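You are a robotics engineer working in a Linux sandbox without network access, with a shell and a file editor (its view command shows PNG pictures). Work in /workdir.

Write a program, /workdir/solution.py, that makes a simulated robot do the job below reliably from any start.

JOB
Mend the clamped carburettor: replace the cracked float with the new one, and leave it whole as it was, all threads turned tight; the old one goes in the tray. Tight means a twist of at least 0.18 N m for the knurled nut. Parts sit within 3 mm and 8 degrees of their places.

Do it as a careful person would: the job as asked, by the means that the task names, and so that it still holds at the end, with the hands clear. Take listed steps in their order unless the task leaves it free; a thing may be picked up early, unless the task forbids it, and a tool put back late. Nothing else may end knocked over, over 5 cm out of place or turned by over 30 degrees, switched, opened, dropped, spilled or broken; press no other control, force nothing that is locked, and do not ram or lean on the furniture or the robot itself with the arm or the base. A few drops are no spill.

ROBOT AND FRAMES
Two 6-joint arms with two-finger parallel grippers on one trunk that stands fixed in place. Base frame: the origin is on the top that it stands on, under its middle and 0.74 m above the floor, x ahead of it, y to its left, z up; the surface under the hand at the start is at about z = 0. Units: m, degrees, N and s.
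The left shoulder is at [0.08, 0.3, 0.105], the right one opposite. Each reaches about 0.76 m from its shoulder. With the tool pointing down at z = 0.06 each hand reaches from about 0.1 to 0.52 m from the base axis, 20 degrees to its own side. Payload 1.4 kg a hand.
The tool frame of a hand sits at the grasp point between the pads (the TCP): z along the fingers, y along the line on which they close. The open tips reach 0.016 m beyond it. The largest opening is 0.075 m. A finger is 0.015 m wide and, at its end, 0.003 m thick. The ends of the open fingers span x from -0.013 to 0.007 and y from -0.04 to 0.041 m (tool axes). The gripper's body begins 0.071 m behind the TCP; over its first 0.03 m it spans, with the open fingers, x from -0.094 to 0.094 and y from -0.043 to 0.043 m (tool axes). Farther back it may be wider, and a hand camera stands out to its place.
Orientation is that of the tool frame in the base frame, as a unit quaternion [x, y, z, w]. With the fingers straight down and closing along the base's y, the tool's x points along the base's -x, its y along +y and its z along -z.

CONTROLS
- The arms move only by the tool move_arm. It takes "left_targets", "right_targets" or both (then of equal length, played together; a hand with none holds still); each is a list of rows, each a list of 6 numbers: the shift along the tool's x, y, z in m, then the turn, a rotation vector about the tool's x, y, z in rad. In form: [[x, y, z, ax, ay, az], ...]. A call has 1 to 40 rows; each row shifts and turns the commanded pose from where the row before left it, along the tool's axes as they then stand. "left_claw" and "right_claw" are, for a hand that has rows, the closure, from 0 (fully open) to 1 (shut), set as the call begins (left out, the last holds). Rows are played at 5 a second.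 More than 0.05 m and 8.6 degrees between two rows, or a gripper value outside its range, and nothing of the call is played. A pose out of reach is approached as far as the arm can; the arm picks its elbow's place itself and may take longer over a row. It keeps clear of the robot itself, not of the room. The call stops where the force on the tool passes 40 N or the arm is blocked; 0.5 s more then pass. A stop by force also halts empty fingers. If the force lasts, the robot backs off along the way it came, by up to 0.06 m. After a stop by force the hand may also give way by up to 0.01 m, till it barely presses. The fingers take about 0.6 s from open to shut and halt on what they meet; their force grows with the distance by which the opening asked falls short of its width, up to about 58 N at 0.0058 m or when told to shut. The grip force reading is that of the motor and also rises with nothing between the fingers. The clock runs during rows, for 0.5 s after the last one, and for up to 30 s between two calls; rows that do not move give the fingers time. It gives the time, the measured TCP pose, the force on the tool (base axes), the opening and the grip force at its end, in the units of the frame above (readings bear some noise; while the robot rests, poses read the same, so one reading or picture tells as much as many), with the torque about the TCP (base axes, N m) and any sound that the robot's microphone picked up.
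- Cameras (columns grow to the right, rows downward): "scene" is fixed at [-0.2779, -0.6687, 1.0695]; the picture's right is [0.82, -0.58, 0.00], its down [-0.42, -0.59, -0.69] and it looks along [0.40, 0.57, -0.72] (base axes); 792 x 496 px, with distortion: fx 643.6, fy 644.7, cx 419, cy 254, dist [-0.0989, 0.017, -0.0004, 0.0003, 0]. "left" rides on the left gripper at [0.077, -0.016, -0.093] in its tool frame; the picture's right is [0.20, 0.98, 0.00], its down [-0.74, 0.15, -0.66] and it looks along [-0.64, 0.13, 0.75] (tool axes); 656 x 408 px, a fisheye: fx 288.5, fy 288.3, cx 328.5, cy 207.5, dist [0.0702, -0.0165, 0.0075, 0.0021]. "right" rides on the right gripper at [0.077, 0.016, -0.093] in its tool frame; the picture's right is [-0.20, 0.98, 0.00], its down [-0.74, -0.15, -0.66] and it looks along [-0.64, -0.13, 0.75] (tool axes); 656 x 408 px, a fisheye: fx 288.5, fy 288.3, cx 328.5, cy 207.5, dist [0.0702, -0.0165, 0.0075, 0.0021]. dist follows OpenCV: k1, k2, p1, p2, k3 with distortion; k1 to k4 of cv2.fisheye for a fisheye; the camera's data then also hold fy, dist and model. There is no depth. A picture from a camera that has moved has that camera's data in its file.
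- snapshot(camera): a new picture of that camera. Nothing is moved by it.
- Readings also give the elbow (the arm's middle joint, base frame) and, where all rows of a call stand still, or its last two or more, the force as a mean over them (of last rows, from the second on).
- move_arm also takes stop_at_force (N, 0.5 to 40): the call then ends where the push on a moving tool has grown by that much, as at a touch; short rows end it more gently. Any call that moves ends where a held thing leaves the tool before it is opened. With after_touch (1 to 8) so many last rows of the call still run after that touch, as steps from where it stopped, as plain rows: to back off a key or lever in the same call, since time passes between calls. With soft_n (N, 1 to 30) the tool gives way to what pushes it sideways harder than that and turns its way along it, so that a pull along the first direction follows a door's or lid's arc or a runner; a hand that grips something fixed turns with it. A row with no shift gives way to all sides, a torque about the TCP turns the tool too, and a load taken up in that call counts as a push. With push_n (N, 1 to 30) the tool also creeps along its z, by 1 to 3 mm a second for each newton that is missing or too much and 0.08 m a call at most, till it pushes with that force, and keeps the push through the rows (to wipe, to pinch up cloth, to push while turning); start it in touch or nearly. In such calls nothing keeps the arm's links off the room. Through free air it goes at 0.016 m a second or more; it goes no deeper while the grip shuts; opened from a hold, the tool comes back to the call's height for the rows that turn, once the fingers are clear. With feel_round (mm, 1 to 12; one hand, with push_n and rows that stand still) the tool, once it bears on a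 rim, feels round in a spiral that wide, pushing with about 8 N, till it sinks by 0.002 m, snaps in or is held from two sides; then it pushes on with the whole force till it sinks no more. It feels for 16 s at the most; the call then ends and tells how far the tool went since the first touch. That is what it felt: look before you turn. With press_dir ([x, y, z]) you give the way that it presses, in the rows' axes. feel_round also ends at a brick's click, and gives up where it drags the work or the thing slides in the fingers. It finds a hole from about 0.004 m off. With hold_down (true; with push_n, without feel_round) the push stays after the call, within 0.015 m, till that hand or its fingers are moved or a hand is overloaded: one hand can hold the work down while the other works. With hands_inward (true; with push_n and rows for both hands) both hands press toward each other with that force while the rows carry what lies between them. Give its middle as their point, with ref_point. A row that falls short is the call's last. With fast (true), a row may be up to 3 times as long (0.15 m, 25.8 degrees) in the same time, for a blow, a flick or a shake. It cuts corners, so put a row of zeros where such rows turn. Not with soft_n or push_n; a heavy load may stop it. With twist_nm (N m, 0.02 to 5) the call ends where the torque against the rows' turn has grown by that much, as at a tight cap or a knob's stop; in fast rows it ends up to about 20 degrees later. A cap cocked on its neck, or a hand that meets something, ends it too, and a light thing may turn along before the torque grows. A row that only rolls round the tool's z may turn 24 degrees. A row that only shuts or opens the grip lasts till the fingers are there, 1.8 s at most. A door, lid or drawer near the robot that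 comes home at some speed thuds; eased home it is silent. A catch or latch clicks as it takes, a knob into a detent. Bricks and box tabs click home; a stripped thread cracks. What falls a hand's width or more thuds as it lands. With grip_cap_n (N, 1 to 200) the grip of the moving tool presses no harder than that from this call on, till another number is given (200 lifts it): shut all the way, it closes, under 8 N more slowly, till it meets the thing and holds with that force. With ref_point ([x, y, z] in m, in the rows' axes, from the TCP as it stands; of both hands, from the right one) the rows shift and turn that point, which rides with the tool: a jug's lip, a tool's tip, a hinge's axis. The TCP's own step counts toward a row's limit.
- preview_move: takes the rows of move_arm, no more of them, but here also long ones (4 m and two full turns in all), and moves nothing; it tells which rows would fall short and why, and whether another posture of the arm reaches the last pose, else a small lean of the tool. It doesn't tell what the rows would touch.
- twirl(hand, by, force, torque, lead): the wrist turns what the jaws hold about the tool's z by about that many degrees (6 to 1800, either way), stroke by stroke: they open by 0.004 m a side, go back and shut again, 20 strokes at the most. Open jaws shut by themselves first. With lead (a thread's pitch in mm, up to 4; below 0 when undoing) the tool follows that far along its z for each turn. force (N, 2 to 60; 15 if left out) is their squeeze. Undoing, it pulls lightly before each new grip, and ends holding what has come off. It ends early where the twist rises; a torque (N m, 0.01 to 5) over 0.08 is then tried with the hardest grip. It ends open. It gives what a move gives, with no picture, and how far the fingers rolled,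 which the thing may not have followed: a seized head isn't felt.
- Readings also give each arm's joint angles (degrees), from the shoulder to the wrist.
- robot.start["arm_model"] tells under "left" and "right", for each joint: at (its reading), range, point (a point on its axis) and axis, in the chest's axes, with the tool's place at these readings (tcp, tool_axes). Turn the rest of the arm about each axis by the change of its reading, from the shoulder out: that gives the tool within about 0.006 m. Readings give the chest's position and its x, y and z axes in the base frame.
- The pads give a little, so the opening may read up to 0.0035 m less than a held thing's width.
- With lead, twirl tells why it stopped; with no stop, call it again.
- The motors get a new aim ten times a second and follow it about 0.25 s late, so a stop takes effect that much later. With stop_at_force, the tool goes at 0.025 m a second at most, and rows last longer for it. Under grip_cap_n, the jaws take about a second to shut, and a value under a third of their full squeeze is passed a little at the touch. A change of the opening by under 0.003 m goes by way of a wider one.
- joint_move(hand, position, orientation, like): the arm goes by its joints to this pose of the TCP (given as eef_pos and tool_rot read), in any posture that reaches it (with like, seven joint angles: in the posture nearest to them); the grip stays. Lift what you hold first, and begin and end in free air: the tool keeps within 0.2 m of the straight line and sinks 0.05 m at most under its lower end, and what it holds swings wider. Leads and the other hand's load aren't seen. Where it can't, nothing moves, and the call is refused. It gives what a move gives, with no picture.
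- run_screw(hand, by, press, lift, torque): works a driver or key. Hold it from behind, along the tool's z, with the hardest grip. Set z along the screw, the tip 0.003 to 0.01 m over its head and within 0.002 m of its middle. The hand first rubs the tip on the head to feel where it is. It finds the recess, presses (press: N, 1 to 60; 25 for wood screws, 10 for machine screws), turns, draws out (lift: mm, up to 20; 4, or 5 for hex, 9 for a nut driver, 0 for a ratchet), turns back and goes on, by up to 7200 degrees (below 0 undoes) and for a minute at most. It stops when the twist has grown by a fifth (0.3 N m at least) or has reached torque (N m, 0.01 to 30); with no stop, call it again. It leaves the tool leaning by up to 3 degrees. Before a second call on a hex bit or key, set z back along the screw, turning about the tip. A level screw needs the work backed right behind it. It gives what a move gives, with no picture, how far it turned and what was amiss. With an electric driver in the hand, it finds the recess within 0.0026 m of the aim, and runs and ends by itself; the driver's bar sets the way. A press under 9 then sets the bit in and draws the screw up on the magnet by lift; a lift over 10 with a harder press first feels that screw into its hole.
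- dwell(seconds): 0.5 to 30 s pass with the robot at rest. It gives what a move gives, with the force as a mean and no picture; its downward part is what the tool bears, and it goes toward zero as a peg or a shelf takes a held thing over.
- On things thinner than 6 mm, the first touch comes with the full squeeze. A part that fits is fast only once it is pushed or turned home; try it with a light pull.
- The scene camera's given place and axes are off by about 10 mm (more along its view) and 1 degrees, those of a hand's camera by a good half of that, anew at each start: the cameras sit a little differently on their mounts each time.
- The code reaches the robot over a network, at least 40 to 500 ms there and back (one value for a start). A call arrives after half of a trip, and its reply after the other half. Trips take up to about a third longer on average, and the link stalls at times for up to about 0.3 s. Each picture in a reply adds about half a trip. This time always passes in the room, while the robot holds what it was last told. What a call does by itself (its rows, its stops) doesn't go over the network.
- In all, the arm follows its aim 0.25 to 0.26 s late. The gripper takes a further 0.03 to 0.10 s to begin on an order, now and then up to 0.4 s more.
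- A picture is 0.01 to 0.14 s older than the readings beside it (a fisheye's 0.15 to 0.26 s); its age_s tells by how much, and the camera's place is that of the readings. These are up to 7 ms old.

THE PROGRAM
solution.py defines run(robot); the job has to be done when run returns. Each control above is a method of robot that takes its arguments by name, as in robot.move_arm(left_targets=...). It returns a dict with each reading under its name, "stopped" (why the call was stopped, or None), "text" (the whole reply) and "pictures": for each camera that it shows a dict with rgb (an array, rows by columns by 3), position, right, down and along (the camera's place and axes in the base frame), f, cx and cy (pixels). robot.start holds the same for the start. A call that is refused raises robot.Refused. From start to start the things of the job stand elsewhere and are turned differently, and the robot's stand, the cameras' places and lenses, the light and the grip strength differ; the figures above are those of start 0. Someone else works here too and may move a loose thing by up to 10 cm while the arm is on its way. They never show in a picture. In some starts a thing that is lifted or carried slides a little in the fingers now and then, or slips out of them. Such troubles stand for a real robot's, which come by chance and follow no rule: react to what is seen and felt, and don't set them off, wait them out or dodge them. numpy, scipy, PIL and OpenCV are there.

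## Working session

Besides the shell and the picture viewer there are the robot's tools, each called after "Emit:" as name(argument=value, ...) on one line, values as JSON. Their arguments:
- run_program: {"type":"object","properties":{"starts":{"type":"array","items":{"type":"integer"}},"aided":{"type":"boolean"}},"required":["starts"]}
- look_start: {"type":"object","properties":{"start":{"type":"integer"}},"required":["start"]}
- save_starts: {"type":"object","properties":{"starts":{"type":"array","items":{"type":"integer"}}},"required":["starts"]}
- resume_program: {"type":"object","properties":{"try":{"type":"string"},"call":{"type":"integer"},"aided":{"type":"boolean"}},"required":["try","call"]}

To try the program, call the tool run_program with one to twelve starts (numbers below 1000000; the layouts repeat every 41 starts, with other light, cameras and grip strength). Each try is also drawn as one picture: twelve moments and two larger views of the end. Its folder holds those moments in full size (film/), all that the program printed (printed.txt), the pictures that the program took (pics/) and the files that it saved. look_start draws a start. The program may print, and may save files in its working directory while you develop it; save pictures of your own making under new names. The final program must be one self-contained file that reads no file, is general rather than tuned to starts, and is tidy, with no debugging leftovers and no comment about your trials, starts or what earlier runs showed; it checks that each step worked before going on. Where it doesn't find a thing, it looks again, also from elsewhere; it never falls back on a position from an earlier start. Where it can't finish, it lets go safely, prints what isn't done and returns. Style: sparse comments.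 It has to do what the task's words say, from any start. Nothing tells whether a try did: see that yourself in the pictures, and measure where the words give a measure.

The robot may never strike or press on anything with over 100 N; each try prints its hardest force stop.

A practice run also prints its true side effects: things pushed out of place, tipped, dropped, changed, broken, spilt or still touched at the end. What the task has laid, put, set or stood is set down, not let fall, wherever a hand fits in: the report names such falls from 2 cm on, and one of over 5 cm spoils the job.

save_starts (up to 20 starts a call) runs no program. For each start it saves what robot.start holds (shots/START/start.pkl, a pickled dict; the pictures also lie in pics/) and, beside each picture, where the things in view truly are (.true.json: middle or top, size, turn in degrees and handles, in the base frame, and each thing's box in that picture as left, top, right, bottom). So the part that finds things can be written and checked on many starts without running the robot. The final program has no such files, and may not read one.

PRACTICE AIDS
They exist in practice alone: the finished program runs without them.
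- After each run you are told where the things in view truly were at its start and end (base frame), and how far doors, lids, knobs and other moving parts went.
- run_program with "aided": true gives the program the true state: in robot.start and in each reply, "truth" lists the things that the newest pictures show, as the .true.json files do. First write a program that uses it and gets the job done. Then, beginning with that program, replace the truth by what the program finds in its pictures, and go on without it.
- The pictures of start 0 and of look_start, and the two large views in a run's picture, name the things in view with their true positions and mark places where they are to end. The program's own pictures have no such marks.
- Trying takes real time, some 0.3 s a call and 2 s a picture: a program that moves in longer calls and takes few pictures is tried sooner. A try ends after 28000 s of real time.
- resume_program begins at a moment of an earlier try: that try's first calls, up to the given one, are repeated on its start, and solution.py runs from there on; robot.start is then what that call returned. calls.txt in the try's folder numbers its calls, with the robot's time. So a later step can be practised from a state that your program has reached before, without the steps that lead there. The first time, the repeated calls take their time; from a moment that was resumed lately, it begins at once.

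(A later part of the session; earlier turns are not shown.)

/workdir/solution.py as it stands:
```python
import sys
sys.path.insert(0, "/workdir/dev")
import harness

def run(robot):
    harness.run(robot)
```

Emit:
run_program(starts=[2,3,8,10,35,4,6,11,18,21,32,15], aided=true)

```text
start 2: the program ran to its end; ended at 480 s after 214 calls; force stops 0; side effects: none; picture: runs/018_start2/film.png
truly, at the start (base frame, m): clamped carburettor middle [0.151, 0.01, 0.053], turned -87.0 degrees; new float middle [0.38, -0.062, 0.011], turned 155.0 degrees; float cup middle [0.151, 0.01, 0.083], turned -87.0 degrees; knurled nut middle [0.151, 0.01, 0.107], turned -87.0 degrees; scrap top [0.23, -0.157, 0.004], turned -107.0 degrees; choke knob middle [0.448, -0.268, 0.054], slid to 0.0 (shut 0.0, open 0.013); idle screw middle [0.483, -0.302, 0.079], turned to 180.0 degrees (shut 0.0, open 540.0); throttle lever middle [0.47, -0.293, 0.047], turned to -0.0 degrees (shut 0.0, open 75.0); pilot jet middle [0.495, -0.265, 0.083], turned -70.0 degrees; carburettor leaflet middle [0.428, 0.267, 0.133], turned -91.0 degrees; stripped carburettor middle [0.493, -0.258, 0.046], turned -70.0 degrees; oily cotton waste middle [0.367, -0.184, 0.016]; jet needle middle [0.57, -0.339, 0.001], turned -44.0 degrees; float pin middle [0.553, -0.374, 0.001], turned -37.0 degrees; bowl screw middle [0.51, -0.139, 0.003], turned 72.0 degrees; big screwdriver middle [0.307, -0.411, 0.013], turned 33.0 degrees
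truly, at the end (base frame, m): clamped carburettor middle [0.151, 0.01, 0.053], turned -87.0 degrees; float cup middle [0.151, 0.01, 0.083], turned -86.0 degrees; knurled nut middle [0.151, 0.01, 0.107], turned 85.0 degrees; cracked float middle [0.231, -0.158, 0.015], turned 6.0 degrees; scrap top [0.23, -0.157, 0.004], turned -107.0 degrees; big screwdriver middle [0.307, -0.411, 0.013], turned 33.0 degrees; sweet wrapper middle [0.233, 0.509, 0.0], its own corners [[0.211, 0.506, 0.0], [0.249, 0.495, 0.0], [0.255, 0.512, 0.0], [0.216, 0.524, 0.0]], 100% lying open; tray middle [0.23, -0.157, 0.012], turned -107.0 degrees; carburettor leaflet middle [0.428, 0.267, 0.133], turned -91.0 degrees; oily cotton waste middle [0.367, -0.184, 0.016]; choke knob middle [0.448, -0.268, 0.054], slid to 0.0 (shut 0.0, open 0.013); throttle lever middle [0.47, -0.293, 0.047], turned to -0.0 degrees (shut 0.0, open 75.0); idle screw middle [0.483, -0.302, 0.079], turned to 180.0 degrees (shut 0.0, open 540.0); pilot jet middle [0.495, -0.265, 0.083], turned -70.0 degrees; fallen leaf middle [0.02, 0.68, 0.002], turned 153.0 degrees; fallen leaf middle [0.484, -0.502, 0.001], turned -120.0 degrees
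truly, parts that move: choke knob slides from 0 (shut) to 13 (open) mm: 0 at the start, 0 to 0 on the way, 0 at the end; idle screw turns from 0 (shut) to 540 (open) degrees: 180 at the start, 180 to 180 on the way, 180 at the end; throttle lever turns from 0 (shut) to 75 (open) degrees: -0 at the start, -0 to -0 on the way, -0 at the end
[102] Trying again: the new float was not where it had been.
[211] The nut took a twist of 0.36 N m.
[214] FINISHED
real 500.9444065093994 robot 479.8

start 3: the program ran to its end; ended at 508 s after 215 calls; force stops 0; side effects: none; picture: runs/018_start3/film.png
truly, at the start (base frame, m): clamped carburettor middle [0.168, 0.059, 0.053], turned -112.0 degrees; new float middle [0.173, 0.198, 0.011], turned 138.0 degrees; float cup middle [0.168, 0.059, 0.083], turned -112.0 degrees; knurled nut middle [0.168, 0.059, 0.107], turned -112.0 degrees; idle screw middle [0.483, -0.252, 0.079], turned to 180.0 degrees (shut 0.0, open 540.0); choke knob middle [0.448, -0.218, 0.054], slid to 0.0 (shut 0.0, open 0.013); throttle lever middle [0.47, -0.243, 0.047], turned to -0.0 degrees (shut 0.0, open 75.0); carburettor leaflet middle [0.409, 0.324, 0.133], turned -105.0 degrees; stripped carburettor middle [0.493, -0.208, 0.046], turned -70.0 degrees; oily cotton waste middle [0.367, -0.134, 0.016]; float pin middle [0.553, -0.324, 0.001], turned -37.0 degrees; jet needle middle [0.57, -0.289, 0.001], turned -44.0 degrees; big screwdriver middle [0.307, -0.361, 0.013], turned 33.0 degrees; fallen leaf middle [0.484, -0.452, 0.001], turned -120.0 degrees; float bowl middle [0.572, -0.396, 0.02], turned -48.0 degrees; pebble middle [0.212, 0.547, 0.002], turned -40.0 degrees
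truly, at the end (base frame, m): clamped carburettor middle [0.168, 0.059, 0.053], turned -112.0 degrees; float cup middle [0.168, 0.059, 0.083], turned 5.0 degrees; knurled nut middle [0.168, 0.059, 0.107], turned 62.0 degrees; cracked float middle [0.174, -0.137, 0.015], turned -42.0 degrees; scrap top [0.175, -0.138, 0.004], turned -105.0 degrees; big screwdriver middle [0.307, -0.361, 0.013], turned 33.0 degrees; pebble middle [0.212, 0.547, 0.002], turned -40.0 degrees; sweet wrapper middle [0.233, 0.559, 0.0], its own corners [[0.211, 0.556, 0.0], [0.249, 0.545, 0.0], [0.255, 0.562, 0.0], [0.216, 0.574, 0.0]], 100% lying open; carburettor leaflet middle [0.409, 0.324, 0.133], turned -105.0 degrees; tray middle [0.175, -0.138, 0.012], turned -105.0 degrees; choke knob middle [0.448, -0.218, 0.054], slid to 0.0 (shut 0.0, open 0.013); idle screw middle [0.483, -0.252, 0.079], turned to 180.0 degrees (shut 0.0, open 540.0); throttle lever middle [0.47, -0.243, 0.047], turned to -0.0 degrees (shut 0.0, open 75.0); oily cotton waste middle [0.367, -0.134, 0.016]; pilot jet middle [0.495, -0.215, 0.083], turned -70.0 degrees; stripped carburettor middle [0.493, -0.208, 0.046], turned -70.0 degrees
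truly, parts that move: idle screw turns from 0 (shut) to 540 (open) degrees: 180 at the start, 180 to 180 on the way, 180 at the end; choke knob slides from 0 (shut) to 13 (open) mm: 0 at the start, 0 to 0 on the way, 0 at the end; throttle lever turns from 0 (shut) to 75 (open) degrees: -0 at the start, -0 to -0 on the way, -0 at the end
[90] Trying again: the tray was not where it had been.
[212] The nut took a twist of 0.36 N m.
[215] FINISHED
real 550.7224972248077 robot 507.5

start 8: the program ran to its end; ended at 501 s after 194 calls; force stops 0; side effects: none; picture: runs/018_start8/film.png
truly, at the start (base frame, m): clamped carburettor middle [0.164, 0.067, 0.053], turned -64.0 degrees; new float middle [0.175, 0.232, 0.011], turned -14.0 degrees; float cup middle [0.164, 0.067, 0.083], turned -64.0 degrees; knurled nut middle [0.164, 0.067, 0.107], turned -64.0 degrees; scrap top [0.159, -0.163, 0.004], turned -60.0 degrees; idle screw middle [0.433, -0.302, 0.079], turned to 180.0 degrees (shut 0.0, open 540.0); pilot jet middle [0.445, -0.265, 0.083], turned -70.0 degrees; choke knob middle [0.398, -0.268, 0.054], slid to 0.0 (shut 0.0, open 0.013); throttle lever middle [0.42, -0.293, 0.047], turned to -0.0 degrees (shut 0.0, open 75.0); stripped carburettor middle [0.443, -0.258, 0.046], turned -70.0 degrees; sweet wrapper middle [0.183, 0.509, 0.0], its own corners [[0.161, 0.506, 0.0], [0.199, 0.495, 0.0], [0.205, 0.512, 0.0], [0.166, 0.524, 0.0]], 100% lying open; pebble middle [0.162, 0.497, 0.002], turned -40.0 degrees; oily cotton waste middle [0.317, -0.184, 0.016]; jet needle middle [0.52, -0.339, 0.001], turned -44.0 degrees; float pin middle [0.503, -0.374, 0.001], turned -37.0 degrees; bowl screw middle [0.51, -0.187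, 0.003], turned 9.0 degrees
truly, at the end (base frame, m): clamped carburettor middle [0.164, 0.067, 0.053], turned -64.0 degrees; float cup middle [0.164, 0.067, 0.083], turned -67.0 degrees; knurled nut middle [0.164, 0.067, 0.107], turned -162.0 degrees; cracked float middle [0.17, -0.157, 0.015], turned -19.0 degrees; big screwdriver middle [0.257, -0.411, 0.013], turned 33.0 degrees; carburettor leaflet middle [0.375, 0.282, 0.133], turned -89.0 degrees; tray middle [0.162, -0.157, 0.012], turned -60.0 degrees; choke knob middle [0.398, -0.268, 0.054], slid to 0.0 (shut 0.0, open 0.013); oily cotton waste middle [0.317, -0.184, 0.016]; throttle lever middle [0.42, -0.293, 0.047], turned to -0.0 degrees (shut 0.0, open 75.0); idle screw middle [0.433, -0.302, 0.079], turned to 180.0 degrees (shut 0.0, open 540.0); pilot jet middle [0.445, -0.265, 0.083], turned -70.0 degrees; fallen leaf middle [0.434, -0.502, 0.001], turned -120.0 degrees; stripped carburettor middle [0.443, -0.258, 0.046], turned -70.0 degrees; fallen leaf middle [-0.03, 0.68, 0.002], turned 153.0 degrees; float bowl middle [0.522, -0.446, 0.02], turned -48.0 degrees
truly, parts that move: idle screw turns from 0 (shut) to 540 (open) degrees: 180 at the start, 180 to 180 on the way, 180 at the end; choke knob slides from 0 (shut) to 13 (open) mm: 0 at the start, 0 to 0 on the way, 0 at the end; throttle lever turns from 0 (shut) to 75 (open) degrees: -0 at the start, -0 to -0 on the way, -0 at the end
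[191] The nut took a twist of 0.36 N m.
[194] FINISHED
real 510.28877878189087 robot 501.2

start 10: the program ran to its end; ended at 228 s after 95 calls; force stops 0; side effects: none; picture: runs/018_start10/film.png
truly, at the start (base frame, m): clamped carburettor middle [0.232, 0.008, 0.053], turned -48.0 degrees; new float middle [0.246, 0.175, 0.011], turned -38.0 degrees; float cup middle [0.232, 0.008, 0.083], turned -48.0 degrees; knurled nut middle [0.232, 0.008, 0.107], turned -48.0 degrees; choke knob middle [0.448, -0.318, 0.054], slid to 0.0 (shut 0.0, open 0.013); pilot jet middle [0.495, -0.315, 0.083], turned -70.0 degrees; idle screw middle [0.483, -0.352, 0.079], turned to 180.0 degrees (shut 0.0, open 540.0); throttle lever middle [0.47, -0.343, 0.047], turned to -0.0 degrees (shut 0.0, open 75.0); stripped carburettor middle [0.493, -0.308, 0.046], turned -70.0 degrees; oily cotton waste middle [0.367, -0.234, 0.016]; carburettor leaflet middle [0.426, 0.242, 0.133], turned -91.0 degrees; bowl screw middle [0.51, -0.189, 0.003], turned 72.0 degrees; bowl screw middle [0.56, -0.237, 0.003], turned 9.0 degrees; twin float middle [0.554, -0.201, 0.009], turned -67.0 degrees; pebble middle [0.212, 0.447, 0.002], turned -40.0 degrees; plunger nut middle [0.528, -0.164, 0.006], turned -125.0 degrees
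truly, at the end (base frame, m): clamped carburettor middle [0.232, 0.008, 0.053], turned -48.0 degrees; new float middle [0.246, 0.175, 0.011], turned -38.0 degrees; float cup middle [0.232, 0.008, 0.083], turned -51.0 degrees; knurled nut middle [0.177, 0.051, 0.014], turned 161.0 degrees; scrap top [0.185, -0.18, 0.004], turned -115.0 degrees; pebble middle [0.212, 0.447, 0.002], turned -40.0 degrees; sweet wrapper middle [0.233, 0.459, 0.0], its own corners [[0.211, 0.456, 0.0], [0.249, 0.445, 0.0], [0.255, 0.462, 0.0], [0.216, 0.474, 0.0]], 100% lying open; tray middle [0.185, -0.18, 0.012], turned -115.0 degrees; carburettor leaflet middle [0.426, 0.242, 0.133], turned -91.0 degrees; fallen leaf middle [0.02, 0.63, 0.002], turned 153.0 degrees; oily cotton waste middle [0.367, -0.234, 0.016]; plunger nut middle [0.528, -0.164, 0.006], turned -125.0 degrees; bowl screw middle [0.51, -0.189, 0.003], turned 72.0 degrees; bowl screw middle [0.554, -0.121, 0.003], turned -19.0 degrees; bowl screw middle [0.559, -0.145, 0.003], turned -69.0 degrees; main jet middle [0.578, -0.119, 0.004], turned 4.0 degrees
truly, parts that move: choke knob slides from 0 (shut) to 13 (open) mm: 0 at the start, 0 to 0 on the way, 0 at the end; idle screw turns from 0 (shut) to 540 (open) degrees: 180 at the start, 180 to 180 on the way, 180 at the end; throttle lever turns from 0 (shut) to 75 (open) degrees: -0 at the start, -0 to -0 on the way, -0 at the end
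[49] Trying again: the nut slipped from the fingers.
[61] Trying again: the fingers missed the nut.
[63] Trying again: the nut is out of the right hand's reach.
[72] Trying again: the fingers missed the nut.
[80] Trying again: the fingers missed the nut.
[88] Trying again: the fingers missed the nut.
[90] Trying again: the nut is out of the left hand's reach.
[95] Trying again: the nut has been moved.
[95] GAVE UP too many tries went wrong
real 261.2612421512604 robot 227.5

start 35: the program ran to its end; ended at 449 s after 186 calls; force stops 0; side effects: cf nut is still touched; picture: runs/018_start35/film.png
truly, at the start (base frame, m): clamped carburettor middle [0.091, 0.145, 0.053], turned -98.0 degrees; new float middle [0.196, 0.103, 0.011], turned 135.0 degrees; float cup middle [0.091, 0.145, 0.083], turned -98.0 degrees; knurled nut middle [0.091, 0.145, 0.107], turned -98.0 degrees; scrap top [0.247, -0.124, 0.004], turned -175.0 degrees; choke knob middle [0.448, -0.318, 0.054], slid to 0.0 (shut 0.0, open 0.013); pilot jet middle [0.495, -0.315, 0.083], turned -70.0 degrees; carburettor leaflet middle [0.411, 0.254, 0.133], turned -91.0 degrees; idle screw middle [0.483, -0.352, 0.079], turned to 180.0 degrees (shut 0.0, open 540.0); throttle lever middle [0.47, -0.343, 0.047], turned to -0.0 degrees (shut 0.0, open 75.0); oily cotton waste middle [0.367, -0.234, 0.016]; stripped carburettor middle [0.493, -0.308, 0.046], turned -70.0 degrees; bowl screw middle [0.51, -0.189, 0.003], turned 72.0 degrees; bowl screw middle [0.56, -0.237, 0.003], turned 9.0 degrees; twin float middle [0.554, -0.201, 0.009], turned -67.0 degrees; plunger nut middle [0.528, -0.164, 0.006], turned -125.0 degrees
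truly, at the end (base frame, m): clamped carburettor middle [0.091, 0.145, 0.053], turned -98.0 degrees; float cup middle [0.092, 0.144, 0.083], turned -98.0 degrees; knurled nut middle [0.089, 0.151, 0.124], turned -157.0 degrees; cracked float middle [0.248, -0.117, 0.015], turned 4.0 degrees; scrap top [0.247, -0.124, 0.004], turned -175.0 degrees; big screwdriver middle [0.307, -0.461, 0.013], turned 33.0 degrees; oily cotton waste middle [0.367, -0.234, 0.016]; choke knob middle [0.448, -0.318, 0.054], slid to 0.0 (shut 0.0, open 0.013); throttle lever middle [0.47, -0.343, 0.047], turned to -0.0 degrees (shut 0.0, open 75.0); idle screw middle [0.483, -0.352, 0.079], turned to 180.0 degrees (shut 0.0, open 540.0); tray middle [0.247, -0.124, 0.012], turned -175.0 degrees; pilot jet middle [0.495, -0.315, 0.083], turned -70.0 degrees; carburettor leaflet middle [0.411, 0.254, 0.133], turned -91.0 degrees; stripped carburettor middle [0.493, -0.308, 0.046], turned -70.0 degrees; sweet wrapper middle [0.233, 0.459, 0.0], its own corners [[0.211, 0.456, 0.0], [0.249, 0.445, 0.0], [0.255, 0.462, 0.0], [0.216, 0.474, 0.0]], 100% lying open; fallen leaf middle [0.484, -0.552, 0.001], turned -120.0 degrees
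truly, parts that move: choke knob slides from 0 (shut) to 13 (open) mm: 0 at the start, 0 to 0 on the way, 0 at the end; idle screw turns from 0 (shut) to 540 (open) degrees: 180 at the start, 180 to 180 on the way, 180 at the end; throttle lever turns from 0 (shut) to 75 (open) degrees: -0 at the start, -0 to -0 on the way, -0 at the end
[124] Trying again: the nut slipped from the fingers.
[142] Trying again: the thread did not catch.
[149] Trying again: the thread did not catch.
[156] Trying again: the thread did not catch.
[162] Trying again: the thread did not catch.
[170] Trying again: the thread did not catch.
[178] Trying again: the thread did not catch.
[186] Trying again: the thread did not catch.
[186] GAVE UP too many tries went wrong
real 473.01691603660583 robot 449.4

start 4: the program ran to its end; ended at 472 s after 190 calls; force stops 0; side effects: none; picture: runs/018_start4/film.png
truly, at the start (base frame, m): clamped carburettor middle [0.091, 0.12, 0.053], turned -102.0 degrees; new float middle [0.22, 0.251, 0.011], turned -149.0 degrees; float cup middle [0.091, 0.12, 0.083], turned -102.0 degrees; knurled nut middle [0.091, 0.12, 0.107], turned -102.0 degrees; scrap top [0.229, -0.063, 0.004], turned -80.0 degrees; idle screw middle [0.483, -0.252, 0.079], turned to 180.0 degrees (shut 0.0, open 540.0); choke knob middle [0.448, -0.218, 0.054], slid to 0.0 (shut 0.0, open 0.013); throttle lever middle [0.47, -0.243, 0.047], turned to -0.0 degrees (shut 0.0, open 75.0); carburettor leaflet middle [0.413, 0.358, 0.133], turned -74.0 degrees; stripped carburettor middle [0.493, -0.208, 0.046], turned -70.0 degrees; oily cotton waste middle [0.367, -0.134, 0.016]; jet needle middle [0.57, -0.289, 0.001], turned -44.0 degrees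; big screwdriver middle [0.307, -0.361, 0.013], turned 33.0 degrees; fallen leaf middle [0.484, -0.452, 0.001], turned -120.0 degrees; float bowl middle [0.572, -0.396, 0.02], turned -48.0 degrees; bowl screw middle [0.51, -0.089, 0.003], turned 72.0 degrees
truly, at the end (base frame, m): clamped carburettor middle [0.091, 0.121, 0.053], turned -102.0 degrees; float cup middle [0.09, 0.121, 0.083], turned -60.0 degrees; knurled nut middle [0.091, 0.121, 0.107], turned -8.0 degrees; cracked float middle [0.231, -0.064, 0.015], turned -92.0 degrees; scrap top [0.229, -0.063, 0.004], turned -80.0 degrees; big screwdriver middle [0.307, -0.361, 0.013], turned 33.0 degrees; carburettor leaflet middle [0.413, 0.358, 0.133], turned -74.0 degrees; choke knob middle [0.448, -0.218, 0.054], slid to 0.0 (shut 0.0, open 0.013); fallen leaf middle [0.484, -0.452, 0.001], turned -120.0 degrees; idle screw middle [0.483, -0.252, 0.079], turned to 180.0 degrees (shut 0.0, open 540.0); throttle lever middle [0.47, -0.243, 0.047], turned to -0.0 degrees (shut 0.0, open 75.0); oily cotton waste middle [0.367, -0.134, 0.016]; tray middle [0.229, -0.063, 0.012], turned -80.0 degrees; pilot jet middle [0.495, -0.215, 0.083], turned -70.0 degrees; fallen leaf middle [0.02, 0.73, 0.002], turned 153.0 degrees; stripped carburettor middle [0.493, -0.208, 0.046], turned -70.0 degrees
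truly, parts that move: idle screw turns from 0 (shut) to 540 (open) degrees: 180 at the start, 180 to 180 on the way, 180 at the end; choke knob slides from 0 (shut) to 13 (open) mm: 0 at the start, 0 to 0 on the way, 0 at the end; throttle lever turns from 0 (shut) to 75 (open) degrees: -0 at the start, -0 to -0 on the way, -0 at the end
[187] The nut took a twist of 0.35 N m.
[190] FINISHED
real 510.5176522731781 robot 471.4

start 6: the program ran to its end; ended at 608 s after 219 calls; force stops 0; side effects: none; picture: runs/018_start6/film.png
truly, at the start (base frame, m): clamped carburettor middle [0.15, 0.038, 0.053], turned -136.0 degrees; new float middle [0.323, 0.087, 0.011], turned 27.0 degrees; float cup middle [0.15, 0.038, 0.083], turned -136.0 degrees; knurled nut middle [0.15, 0.038, 0.107], turned -136.0 degrees; scrap top [0.174, -0.133, 0.004], turned -89.0 degrees; idle screw middle [0.483, -0.252, 0.079], turned to 180.0 degrees (shut 0.0, open 540.0); choke knob middle [0.448, -0.218, 0.054], slid to 0.0 (shut 0.0, open 0.013); throttle lever middle [0.47, -0.243, 0.047], turned to -0.0 degrees (shut 0.0, open 75.0); carburettor leaflet middle [0.412, 0.364, 0.133], turned -101.0 degrees; stripped carburettor middle [0.493, -0.208, 0.046], turned -70.0 degrees; oily cotton waste middle [0.367, -0.134, 0.016]; float pin middle [0.553, -0.324, 0.001], turned -37.0 degrees; jet needle middle [0.57, -0.289, 0.001], turned -44.0 degrees; big screwdriver middle [0.307, -0.361, 0.013], turned 33.0 degrees; fallen leaf middle [0.484, -0.452, 0.001], turned -120.0 degrees; float bowl middle [0.572, -0.396, 0.02], turned -48.0 degrees
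truly, at the end (base frame, m): clamped carburettor middle [0.15, 0.038, 0.053], turned -136.0 degrees; float cup middle [0.15, 0.038, 0.083], turned -89.0 degrees; knurled nut middle [0.15, 0.038, 0.107], turned -138.0 degrees; cracked float middle [0.176, -0.132, 0.015], turned -154.0 degrees; scrap top [0.174, -0.133, 0.004], turned -89.0 degrees; big screwdriver middle [0.307, -0.361, 0.013], turned 33.0 degrees; pebble middle [0.212, 0.547, 0.002], turned -40.0 degrees; sweet wrapper middle [0.233, 0.559, 0.0], its own corners [[0.211, 0.556, 0.0], [0.249, 0.545, 0.0], [0.255, 0.562, 0.0], [0.216, 0.574, 0.0]], 100% lying open; carburettor leaflet middle [0.412, 0.364, 0.133], turned -101.0 degrees; tray middle [0.174, -0.133, 0.012], turned -89.0 degrees; choke knob middle [0.448, -0.218, 0.054], slid to 0.0 (shut 0.0, open 0.013); idle screw middle [0.483, -0.252, 0.079], turned to 180.0 degrees (shut 0.0, open 540.0); throttle lever middle [0.47, -0.243, 0.047], turned to -0.0 degrees (shut 0.0, open 75.0); oily cotton waste middle [0.367, -0.134, 0.016]; pilot jet middle [0.495, -0.215, 0.083], turned -70.0 degrees; stripped carburettor middle [0.493, -0.208, 0.046], turned -70.0 degrees
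truly, parts that move: idle screw turns from 0 (shut) to 540 (open) degrees: 180 at the start, 180 to 180 on the way, 180 at the end; choke knob slides from 0 (shut) to 13 (open) mm: 0 at the start, 0 to 0 on the way, 0 at the end; throttle lever turns from 0 (shut) to 75 (open) degrees: -0 at the start, -0 to -0 on the way, -0 at the end
[135] Trying again: the thread did not catch.
[141] Trying again: the thread did not catch.
[147] Trying again: the thread did not catch.
[153] Trying again: the thread did not catch.
[216] The nut took a twist of 0.37 N m.
[219] FINISHED
real 613.0671763420105 robot 607.3

start 11: the program ran to its end; ended at 418 s after 187 calls; force stops 0; side effects: none; picture: runs/018_start11/film.png
truly, at the start (base frame, m): clamped carburettor middle [0.216, -0.099, 0.053], turned -96.0 degrees; new float middle [0.254, 0.031, 0.011], turned 79.0 degrees; float cup middle [0.216, -0.099, 0.083], turned -96.0 degrees; knurled nut middle [0.216, -0.099, 0.107], turned -96.0 degrees; scrap top [0.223, -0.254, 0.004], turned -118.0 degrees; oily cotton waste middle [0.367, -0.284, 0.016]; choke knob middle [0.448, -0.368, 0.054], slid to 0.0 (shut 0.0, open 0.013); pilot jet middle [0.495, -0.365, 0.083], turned -70.0 degrees; stripped carburettor middle [0.493, -0.358, 0.046], turned -70.0 degrees; throttle lever middle [0.47, -0.393, 0.047], turned to -0.0 degrees (shut 0.0, open 75.0); carburettor leaflet middle [0.432, 0.189, 0.133], turned -93.0 degrees; bowl screw middle [0.51, -0.239, 0.003], turned 72.0 degrees; sweet wrapper middle [0.233, 0.409, 0.0], its own corners [[0.211, 0.406, 0.0], [0.249, 0.395, 0.0], [0.255, 0.412, 0.0], [0.216, 0.424, 0.0]], 100% lying open; pebble middle [0.212, 0.397, 0.002], turned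 -40.0 degrees; plunger nut middle [0.528, -0.214, 0.006], turned -125.0 degrees; twin float middle [0.554, -0.251, 0.009], turned -67.0 degrees
truly, at the end (base frame, m): clamped carburettor middle [0.216, -0.099, 0.053], turned -96.0 degrees; new float middle [0.216, -0.099, 0.077], turned 9.0 degrees; float cup middle [0.216, -0.1, 0.083], turned -95.0 degrees; knurled nut middle [0.216, -0.099, 0.107], turned 78.0 degrees; cracked float middle [0.225, -0.258, 0.015], turned 165.0 degrees; scrap top [0.223, -0.254, 0.004], turned -118.0 degrees; pebble middle [0.212, 0.397, 0.002], turned -40.0 degrees; sweet wrapper middle [0.233, 0.409, 0.0], its own corners [[0.211, 0.406, 0.0], [0.249, 0.395, 0.0], [0.255, 0.412, 0.0], [0.216, 0.424, 0.0]], 100% lying open; big screwdriver middle [0.307, -0.511, 0.013], turned 33.0 degrees; tray middle [0.223, -0.254, 0.012], turned -118.0 degrees; oily cotton waste middle [0.367, -0.284, 0.016]; choke knob middle [0.448, -0.368, 0.054], slid to 0.0 (shut 0.0, open 0.013); throttle lever middle [0.47, -0.393, 0.047], turned to -0.0 degrees (shut 0.0, open 75.0); idle screw middle [0.483, -0.402, 0.079], turned to 180.0 degrees (shut 0.0, open 540.0); carburettor leaflet middle [0.432, 0.189, 0.133], turned -93.0 degrees; pilot jet middle [0.495, -0.365, 0.083], turned -70.0 degrees
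truly, parts that move: choke knob slides from 0 (shut) to 13 (open) mm: 0 at the start, 0 to 0 on the way, 0 at the end; throttle lever turns from 0 (shut) to 75 (open) degrees: -0 at the start, -0 to -0 on the way, -0 at the end; idle screw turns from 0 (shut) to 540 (open) degrees: 180 at the start, 180 to 180 on the way, 180 at the end
[184] The nut took a twist of 0.34 N m.
[187] FINISHED
real 452.17823481559753 robot 418.4

start 18: the program ran to its end; ended at 448 s after 196 calls; force stops 0; side effects: none; picture: runs/018_start18/film.png
truly, at the start (base frame, m): clamped carburettor middle [0.2, 0.003, 0.053], turned -119.0 degrees; new float middle [0.193, 0.191, 0.011], turned 85.0 degrees; float cup middle [0.2, 0.003, 0.083], turned -119.0 degrees; knurled nut middle [0.2, 0.003, 0.107], turned -119.0 degrees; choke knob middle [0.448, -0.318, 0.054], slid to 0.0 (shut 0.0, open 0.013); pilot jet middle [0.495, -0.315, 0.083], turned -70.0 degrees; idle screw middle [0.483, -0.352, 0.079], turned to 180.0 degrees (shut 0.0, open 540.0); throttle lever middle [0.47, -0.343, 0.047], turned to -0.0 degrees (shut 0.0, open 75.0); stripped carburettor middle [0.493, -0.308, 0.046], turned -70.0 degrees; oily cotton waste middle [0.367, -0.234, 0.016]; carburettor leaflet middle [0.42, 0.222, 0.133], turned -86.0 degrees; bowl screw middle [0.51, -0.189, 0.003], turned 72.0 degrees; bowl screw middle [0.56, -0.237, 0.003], turned 9.0 degrees; twin float middle [0.554, -0.201, 0.009], turned -67.0 degrees; plunger nut middle [0.528, -0.164, 0.006], turned -125.0 degrees; pebble middle [0.212, 0.447, 0.002], turned -40.0 degrees
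truly, at the end (base frame, m): clamped carburettor middle [0.2, 0.003, 0.053], turned -119.0 degrees; float cup middle [0.2, 0.003, 0.083], turned -119.0 degrees; knurled nut middle [0.2, 0.003, 0.107], turned 94.0 degrees; cracked float middle [0.212, -0.256, 0.015], turned 133.0 degrees; scrap top [0.213, -0.255, 0.004], turned -89.0 degrees; sweet wrapper middle [0.233, 0.459, 0.0], its own corners [[0.211, 0.456, 0.0], [0.249, 0.445, 0.0], [0.255, 0.462, 0.0], [0.216, 0.474, 0.0]], 100% lying open; big screwdriver middle [0.307, -0.461, 0.013], turned 33.0 degrees; tray middle [0.213, -0.255, 0.012], turned -89.0 degrees; oily cotton waste middle [0.367, -0.234, 0.016]; choke knob middle [0.448, -0.318, 0.054], slid to 0.0 (shut 0.0, open 0.013); throttle lever middle [0.47, -0.343, 0.047], turned to -0.0 degrees (shut 0.0, open 75.0); idle screw middle [0.483, -0.352, 0.079], turned to 180.0 degrees (shut 0.0, open 540.0); carburettor leaflet middle [0.42, 0.222, 0.133], turned -86.0 degrees; fallen leaf middle [0.02, 0.63, 0.002], turned 153.0 degrees; pilot jet middle [0.495, -0.315, 0.083], turned -70.0 degrees; stripped carburettor middle [0.493, -0.308, 0.046], turned -70.0 degrees
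truly, parts that move: choke knob slides from 0 (shut) to 13 (open) mm: 0 at the start, 0 to 0 on the way, 0 at the end; idle screw turns from 0 (shut) to 540 (open) degrees: 180 at the start, 180 to 180 on the way, 180 at the end; throttle lever turns from 0 (shut) to 75 (open) degrees: -0 at the start, -0 to -0 on the way, -0 at the end
[86] Trying again: the new float has been moved.
[193] The nut took a twist of 0.35 N m.
[196] FINISHED
real 482.383273601532 robot 448.4

start 21: the program ran to its end; ended at 464 s after 200 calls; force stops 0; side effects: none; picture: runs/018_start21/film.png
truly, at the start (base frame, m): clamped carburettor middle [0.237, 0.001, 0.053], turned -34.0 degrees; new float middle [0.248, 0.183, 0.011], turned 167.0 degrees; float cup middle [0.237, 0.001, 0.083], turned -34.0 degrees; knurled nut middle [0.237, 0.001, 0.107], turned -34.0 degrees; scrap top [0.229, -0.24, 0.004], turned -90.0 degrees; choke knob middle [0.448, -0.318, 0.054], slid to 0.0 (shut 0.0, open 0.013); pilot jet middle [0.495, -0.315, 0.083], turned -70.0 degrees; idle screw middle [0.483, -0.352, 0.079], turned to 180.0 degrees (shut 0.0, open 540.0); throttle lever middle [0.47, -0.343, 0.047], turned to -0.0 degrees (shut 0.0, open 75.0); oily cotton waste middle [0.367, -0.234, 0.016]; stripped carburettor middle [0.493, -0.308, 0.046], turned -70.0 degrees; carburettor leaflet middle [0.432, 0.236, 0.133], turned -90.0 degrees; bowl screw middle [0.51, -0.189, 0.003], turned 72.0 degrees; bowl screw middle [0.56, -0.237, 0.003], turned 9.0 degrees; tray middle [0.229, -0.24, 0.012], turned -90.0 degrees; twin float middle [0.554, -0.201, 0.009], turned -67.0 degrees
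truly, at the end (base frame, m): clamped carburettor middle [0.237, 0.001, 0.053], turned -34.0 degrees; new float middle [0.237, 0.001, 0.077], turned 110.0 degrees; float cup middle [0.236, 0.001, 0.083], turned -6.0 degrees; knurled nut middle [0.237, 0.001, 0.107], turned 141.0 degrees; cracked float middle [0.23, -0.249, 0.015], turned -132.0 degrees; scrap top [0.228, -0.241, 0.004], turned -89.0 degrees; sweet wrapper middle [0.233, 0.459, 0.0], its own corners [[0.211, 0.456, 0.0], [0.249, 0.445, 0.0], [0.255, 0.462, 0.0], [0.216, 0.474, 0.0]], 100% lying open; big screwdriver middle [0.307, -0.461, 0.013], turned 33.0 degrees; tray middle [0.228, -0.241, 0.012], turned -89.0 degrees; oily cotton waste middle [0.367, -0.234, 0.016]; choke knob middle [0.448, -0.318, 0.054], slid to 0.0 (shut 0.0, open 0.013); fallen leaf middle [0.02, 0.63, 0.002], turned 153.0 degrees; throttle lever middle [0.47, -0.343, 0.047], turned to -0.0 degrees (shut 0.0, open 75.0); idle screw middle [0.483, -0.352, 0.079], turned to 180.0 degrees (shut 0.0, open 540.0); carburettor leaflet middle [0.432, 0.236, 0.133], turned -90.0 degrees; pilot jet middle [0.495, -0.315, 0.083], turned -70.0 degrees
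truly, parts that move: choke knob slides from 0 (shut) to 13 (open) mm: 0 at the start, 0 to 0 on the way, 0 at the end; idle screw turns from 0 (shut) to 540 (open) degrees: 180 at the start, 180 to 180 on the way, 180 at the end; throttle lever turns from 0 (shut) to 75 (open) degrees: -0 at the start, -0 to -0 on the way, -0 at the end
[195] The nut took a twist of 0.36 N m.
[200] FINISHED
real 516.5172502994537 robot 463.6

start 32: the program ran to its end; ended at 438 s after 190 calls; force stops 0; side effects: none; picture: runs/018_start32/film.png
truly, at the start (base frame, m): clamped carburettor middle [0.22, 0.013, 0.053], turned -74.0 degrees; new float middle [0.172, 0.251, 0.011], turned 132.0 degrees; float cup middle [0.22, 0.013, 0.083], turned -74.0 degrees; knurled nut middle [0.22, 0.013, 0.107], turned -74.0 degrees; scrap top [0.171, -0.241, 0.004], turned -94.0 degrees; choke knob middle [0.448, -0.318, 0.054], slid to 0.0 (shut 0.0, open 0.013); pilot jet middle [0.495, -0.315, 0.083], turned -70.0 degrees; idle screw middle [0.483, -0.352, 0.079], turned to 180.0 degrees (shut 0.0, open 540.0); throttle lever middle [0.47, -0.343, 0.047], turned to -0.0 degrees (shut 0.0, open 75.0); stripped carburettor middle [0.493, -0.308, 0.046], turned -70.0 degrees; oily cotton waste middle [0.367, -0.234, 0.016]; carburettor leaflet middle [0.433, 0.266, 0.133], turned -96.0 degrees; bowl screw middle [0.51, -0.189, 0.003], turned 72.0 degrees; bowl screw middle [0.56, -0.237, 0.003], turned 9.0 degrees; twin float middle [0.554, -0.201, 0.009], turned -67.0 degrees; plunger nut middle [0.528, -0.164, 0.006], turned -125.0 degrees
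truly, at the end (base frame, m): clamped carburettor middle [0.22, 0.013, 0.053], turned -74.0 degrees; float cup middle [0.221, 0.013, 0.083], turned -72.0 degrees; knurled nut middle [0.22, 0.013, 0.107], turned 95.0 degrees; cracked float middle [0.17, -0.242, 0.015], turned -169.0 degrees; scrap top [0.171, -0.241, 0.004], turned -94.0 degrees; sweet wrapper middle [0.233, 0.459, 0.0], its own corners [[0.211, 0.456, 0.0], [0.249, 0.445, 0.0], [0.255, 0.462, 0.0], [0.216, 0.474, 0.0]], 100% lying open; big screwdriver middle [0.307, -0.461, 0.013], turned 33.0 degrees; tray middle [0.171, -0.241, 0.012], turned -94.0 degrees; oily cotton waste middle [0.367, -0.234, 0.016]; carburettor leaflet middle [0.433, 0.266, 0.133], turned -96.0 degrees; choke knob middle [0.448, -0.318, 0.054], slid to 0.0 (shut 0.0, open 0.013); throttle lever middle [0.47, -0.343, 0.047], turned to -0.0 degrees (shut 0.0, open 75.0); idle screw middle [0.483, -0.352, 0.079], turned to 180.0 degrees (shut 0.0, open 540.0); fallen leaf middle [0.02, 0.63, 0.002], turned 153.0 degrees; pilot jet middle [0.495, -0.315, 0.083], turned -70.0 degrees; stripped carburettor middle [0.493, -0.308, 0.046], turned -70.0 degrees
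truly, parts that move: choke knob slides from 0 (shut) to 13 (open) mm: 0 at the start, 0 to 0 on the way, 0 at the end; idle screw turns from 0 (shut) to 540 (open) degrees: 180 at the start, 180 to 180 on the way, 180 at the end; throttle lever turns from 0 (shut) to 75 (open) degrees: -0 at the start, -0 to -0 on the way, -0 at the end
[187] The nut took a twist of 0.35 N m.
[190] FINISHED
real 504.01755475997925 robot 437.5

start 15: the program ran to its end; ended at 608 s after 238 calls; force stops 0; side effects: none; picture: runs/018_start15/film.png
truly, at the start (base frame, m): clamped carburettor middle [0.223, -0.033, 0.053], turned -62.0 degrees; new float middle [0.244, 0.164, 0.011], turned 21.0 degrees; float cup middle [0.223, -0.033, 0.083], turned -62.0 degrees; knurled nut middle [0.223, -0.033, 0.107], turned -62.0 degrees; scrap top [0.183, -0.216, 0.004], turned -65.0 degrees; choke knob middle [0.448, -0.318, 0.054], slid to 0.0 (shut 0.0, open 0.013); pilot jet middle [0.495, -0.315, 0.083], turned -70.0 degrees; idle screw middle [0.483, -0.352, 0.079], turned to 180.0 degrees (shut 0.0, open 540.0); throttle lever middle [0.47, -0.343, 0.047], turned to -0.0 degrees (shut 0.0, open 75.0); stripped carburettor middle [0.493, -0.308, 0.046], turned -70.0 degrees; oily cotton waste middle [0.367, -0.234, 0.016]; carburettor leaflet middle [0.434, 0.255, 0.133], turned -95.0 degrees; bowl screw middle [0.51, -0.189, 0.003], turned 72.0 degrees; twin float middle [0.554, -0.201, 0.009], turned -67.0 degrees; plunger nut middle [0.528, -0.164, 0.006], turned -125.0 degrees; pebble middle [0.212, 0.447, 0.002], turned -40.0 degrees
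truly, at the end (base frame, m): clamped carburettor middle [0.222, -0.033, 0.053], turned -62.0 degrees; float cup middle [0.222, -0.032, 0.083], turned -58.0 degrees; knurled nut middle [0.222, -0.033, 0.107], turned 55.0 degrees; cracked float middle [0.186, -0.218, 0.015], turned -149.0 degrees; scrap top [0.183, -0.216, 0.004], turned -65.0 degrees; big screwdriver middle [0.307, -0.461, 0.013], turned 33.0 degrees; tray middle [0.183, -0.216, 0.012], turned -65.0 degrees; oily cotton waste middle [0.367, -0.234, 0.016]; choke knob middle [0.448, -0.318, 0.054], slid to 0.0 (shut 0.0, open 0.013); fallen leaf middle [0.02, 0.63, 0.002], turned 153.0 degrees; carburettor leaflet middle [0.434, 0.255, 0.133], turned -95.0 degrees; throttle lever middle [0.47, -0.343, 0.047], turned to -0.0 degrees (shut 0.0, open 75.0); idle screw middle [0.483, -0.352, 0.079], turned to 180.0 degrees (shut 0.0, open 540.0); pilot jet middle [0.495, -0.315, 0.083], turned -70.0 degrees; stripped carburettor middle [0.493, -0.308, 0.046], turned -70.0 degrees; fallen leaf middle [0.484, -0.552, 0.001], turned -120.0 degrees
truly, parts that move: choke knob slides from 0 (shut) to 13 (open) mm: 0 at the start, 0 to 0 on the way, 0 at the end; idle screw turns from 0 (shut) to 540 (open) degrees: 180 at the start, 180 to 180 on the way, 180 at the end; throttle lever turns from 0 (shut) to 75 (open) degrees: -0 at the start, -0 to -0 on the way, -0 at the end
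[80] Trying again: the tray was not where it had been.
[88] Trying again: the tray was not where it had been.
[96] Trying again: the tray was not where it had been.
[104] Trying again: the tray was not where it had been.
[156] Trying again: the nut has been moved.
[159] Trying again: the nut is out of the right hand's reach.
[235] The nut took a twist of 0.36 N m.
[238] FINISHED
real 648.7279191017151 robot 608.2
```

```bash
cd /workdir; ls; wc -l src/*; cat dev/build.sh; cat dev/harness.py
```

```text
dev
pics
runs
shots
solution.py
src
start0
summ.py
  118 src/a_geometry.py
  176 src/b_view.py
   38 src/c_models.py
  139 src/d_search.py
  194 src/e_arm.py
  314 src/f_bench.py
  168 src/g_job.py
  232 src/h_job.py
 1379 total
#!/bin/bash
# build.sh 'args of harness.run' : development solution.py
cd /workdir; cat src/[a-z]_*.py > dev/built.py
printf 'import sys\nsys.path.insert(0, "/workdir/dev")\nimport harness\n%s\ndef run(robot):\n    harness.run(robot%s)\n' "$2" "$1" > solution.py
python -c "import ast;ast.parse(open('dev/built.py').read())"
"""Development wrapper: logging, checkpoints."""
import sys, pickle, glob, os, time, traceback
sys.path.insert(0,'/workdir/dev')
import numpy as np
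np.set_printoptions(precision=2,suppress=True,linewidth=170)
import built as B
KNOWN=('time_s','left_','right_','left joints','right joints','taken','chest','stopped','text','pictures','truth')
class Proxy:
    def __init__(s,robot,n=0):
        s.robot,s.start,s.Refused,s.n,s.t,s.truth,s.log=robot,robot.start,robot.Refused,n,robot.start.get('time_s',0),robot.start.get('truth'),[]
    def __getattr__(s,name):
        f=getattr(s.robot,name)
        def call(**kw):
            r=f(**kw); s.n+=1; s.t=r.get('time_s',s.t)
            if r.get('pictures'):
                s.picture=list(r['pictures'].values())[0]; s.truth=r.get('truth')
                if kw.get('camera')=='scene': s.log.append(dict(kind='scene',n=s.n,picture=s.picture,truth=s.truth))
            s.reply=r
            odd={k:v for k,v in r.items() if not k.startswith(KNOWN)}
            if odd or r.get('stopped'): B.dbg('REPLY',name,r.get('stopped'),odd,'widths',r.get('left_width'),r.get('right_width'))
            return r
        return call
def setup(proxy,state):
    out=open('dbg.txt','w',buffering=1)
    def dbg(*a): print('[%d %.0f]'%(proxy.n,proxy.t),*[round(float(x),3) if isinstance(x,(float,np.floating)) else x for x in a],file=out)
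    def say(*a): dbg('>>>',*a); print('[%d]'%proxy.n,*a)
    B.print=say
    def dbg_view(arm,view):
        job=state['job']; fr=sys._getframe(2)
        proxy.log.append(dict(kind='hand',n=proxy.n,caller=fr.f_code.co_name,caller2=fr.f_back.f_code.co_name,picture=proxy.picture,truth=proxy.truth,side=arm.side,tool=arm.tool,camera=arm.camera,width=arm.width,q=arm.q,offsets=arm.offsets,
            load=arm.load and arm.load.name,grip=arm.grip,carb=job.carb,leaflet=job.leaflet,mounted=[p.name for p in job.mounted],part=getattr(fr.f_locals.get('part'),'name',None),places={p.name:p.place for p in job.parts}))
        if proxy.truth: dbg('  truth',' '.join('%s%s%s'%(t['name'].split()[0][:5],np.round(np.array(t['centre'][:2]+t['foot_top_z'][:1])*1000).astype(int).tolist(),'T%d'%t['tilt'] if t['tilt']>1 else '') for t in proxy.truth if t['name'] in ('knurled nut','float cup','cracked float','new float','tray')))
    def dbg_follow(arm,Q,led,ok):
        state.setdefault('follows',[]).append(dict(n=proxy.n,side=arm.side,Q=np.array(Q),led=np.array(led),q=arm.q,ok=ok,force=arm.force,load=arm.load and arm.load.name))
    def dbg_held(job,arm):
        tr={t['name']:t for t in proxy.truth or []}
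        t=arm.load and tr.get({'nut':'knurled nut','cup':'float cup'}.get(arm.load.name,arm.load.name))
        if t and 'clamped carburettor' in tr:
            want=np.r_[np.array(t['centre'][:2])-tr['clamped carburettor']['centre'][:2],t['foot_top_z'][0]]
            err=B.apply(arm.carried,B.UP*arm.load.height/2)-B.UP*arm.load.height/2-job.carb[:3,3]-want
            dbg('  HELD ERR',arm.load.name,'tool axes',err@arm.tool[:3,:3]*1000)
    B.dbg,B.dbg_view,B.dbg_follow,B.dbg_held=dbg,dbg_view,dbg_follow,dbg_held
def save(job,proxy,k):
    job.robot=None
    for a in job.arms: a.robot=None
    pickle.dump((job,proxy.n,k),open(f'ck{k}.pkl','wb'))
    job.robot=proxy
    for a in job.arms: a.robot=proxy
    B.dbg('== checkpoint',k)
def run(robot,ck=None,extra=None,stop=99):
    state={}; proxy=Proxy(robot); setup(proxy,state); t0=time.time()
    try:
        if ck:
            job,proxy.n,first=pickle.load(open(glob.glob(f'/workdir/runs/{ck[0]}*/ck{ck[1]}.pkl')[0],'rb')); job.robot=proxy
            for a in job.arms: a.robot=proxy
            for p,f in zip(job.parts,B.make_parts()): f.place=p.place; f.lift=getattr(p,'lift',0.); p.__dict__.update(f.__dict__)
        else: job,first=B.Job(proxy),0
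        state['job']=job
        for k in range(first,min(stop,len(B.STEPS))):
            B.dbg('=====',B.STEPS[k][0],'real %.0f'%(time.time()-t0)); B.attempt(job,B.STEPS[k][1]); save(job,proxy,k+1)
        if extra: extra(job,proxy)
        B.print('FINISHED')
    except (B.GiveUp,B.Setback) as e: B.print('GAVE UP',e)
    except Exception: B.print(traceback.format_exc())
    finally:
        for e in proxy.log: e['picture']=dict(e['picture'],rgb=B.cv2.imencode('.png',np.ascontiguousarray(e['picture']['rgb']))[1])
        pickle.dump(proxy.log,open('log.pkl','wb')); pickle.dump(state.get('follows'),open('follows.pkl','wb')); print('real',time.time()-t0,'robot',proxy.t)
```

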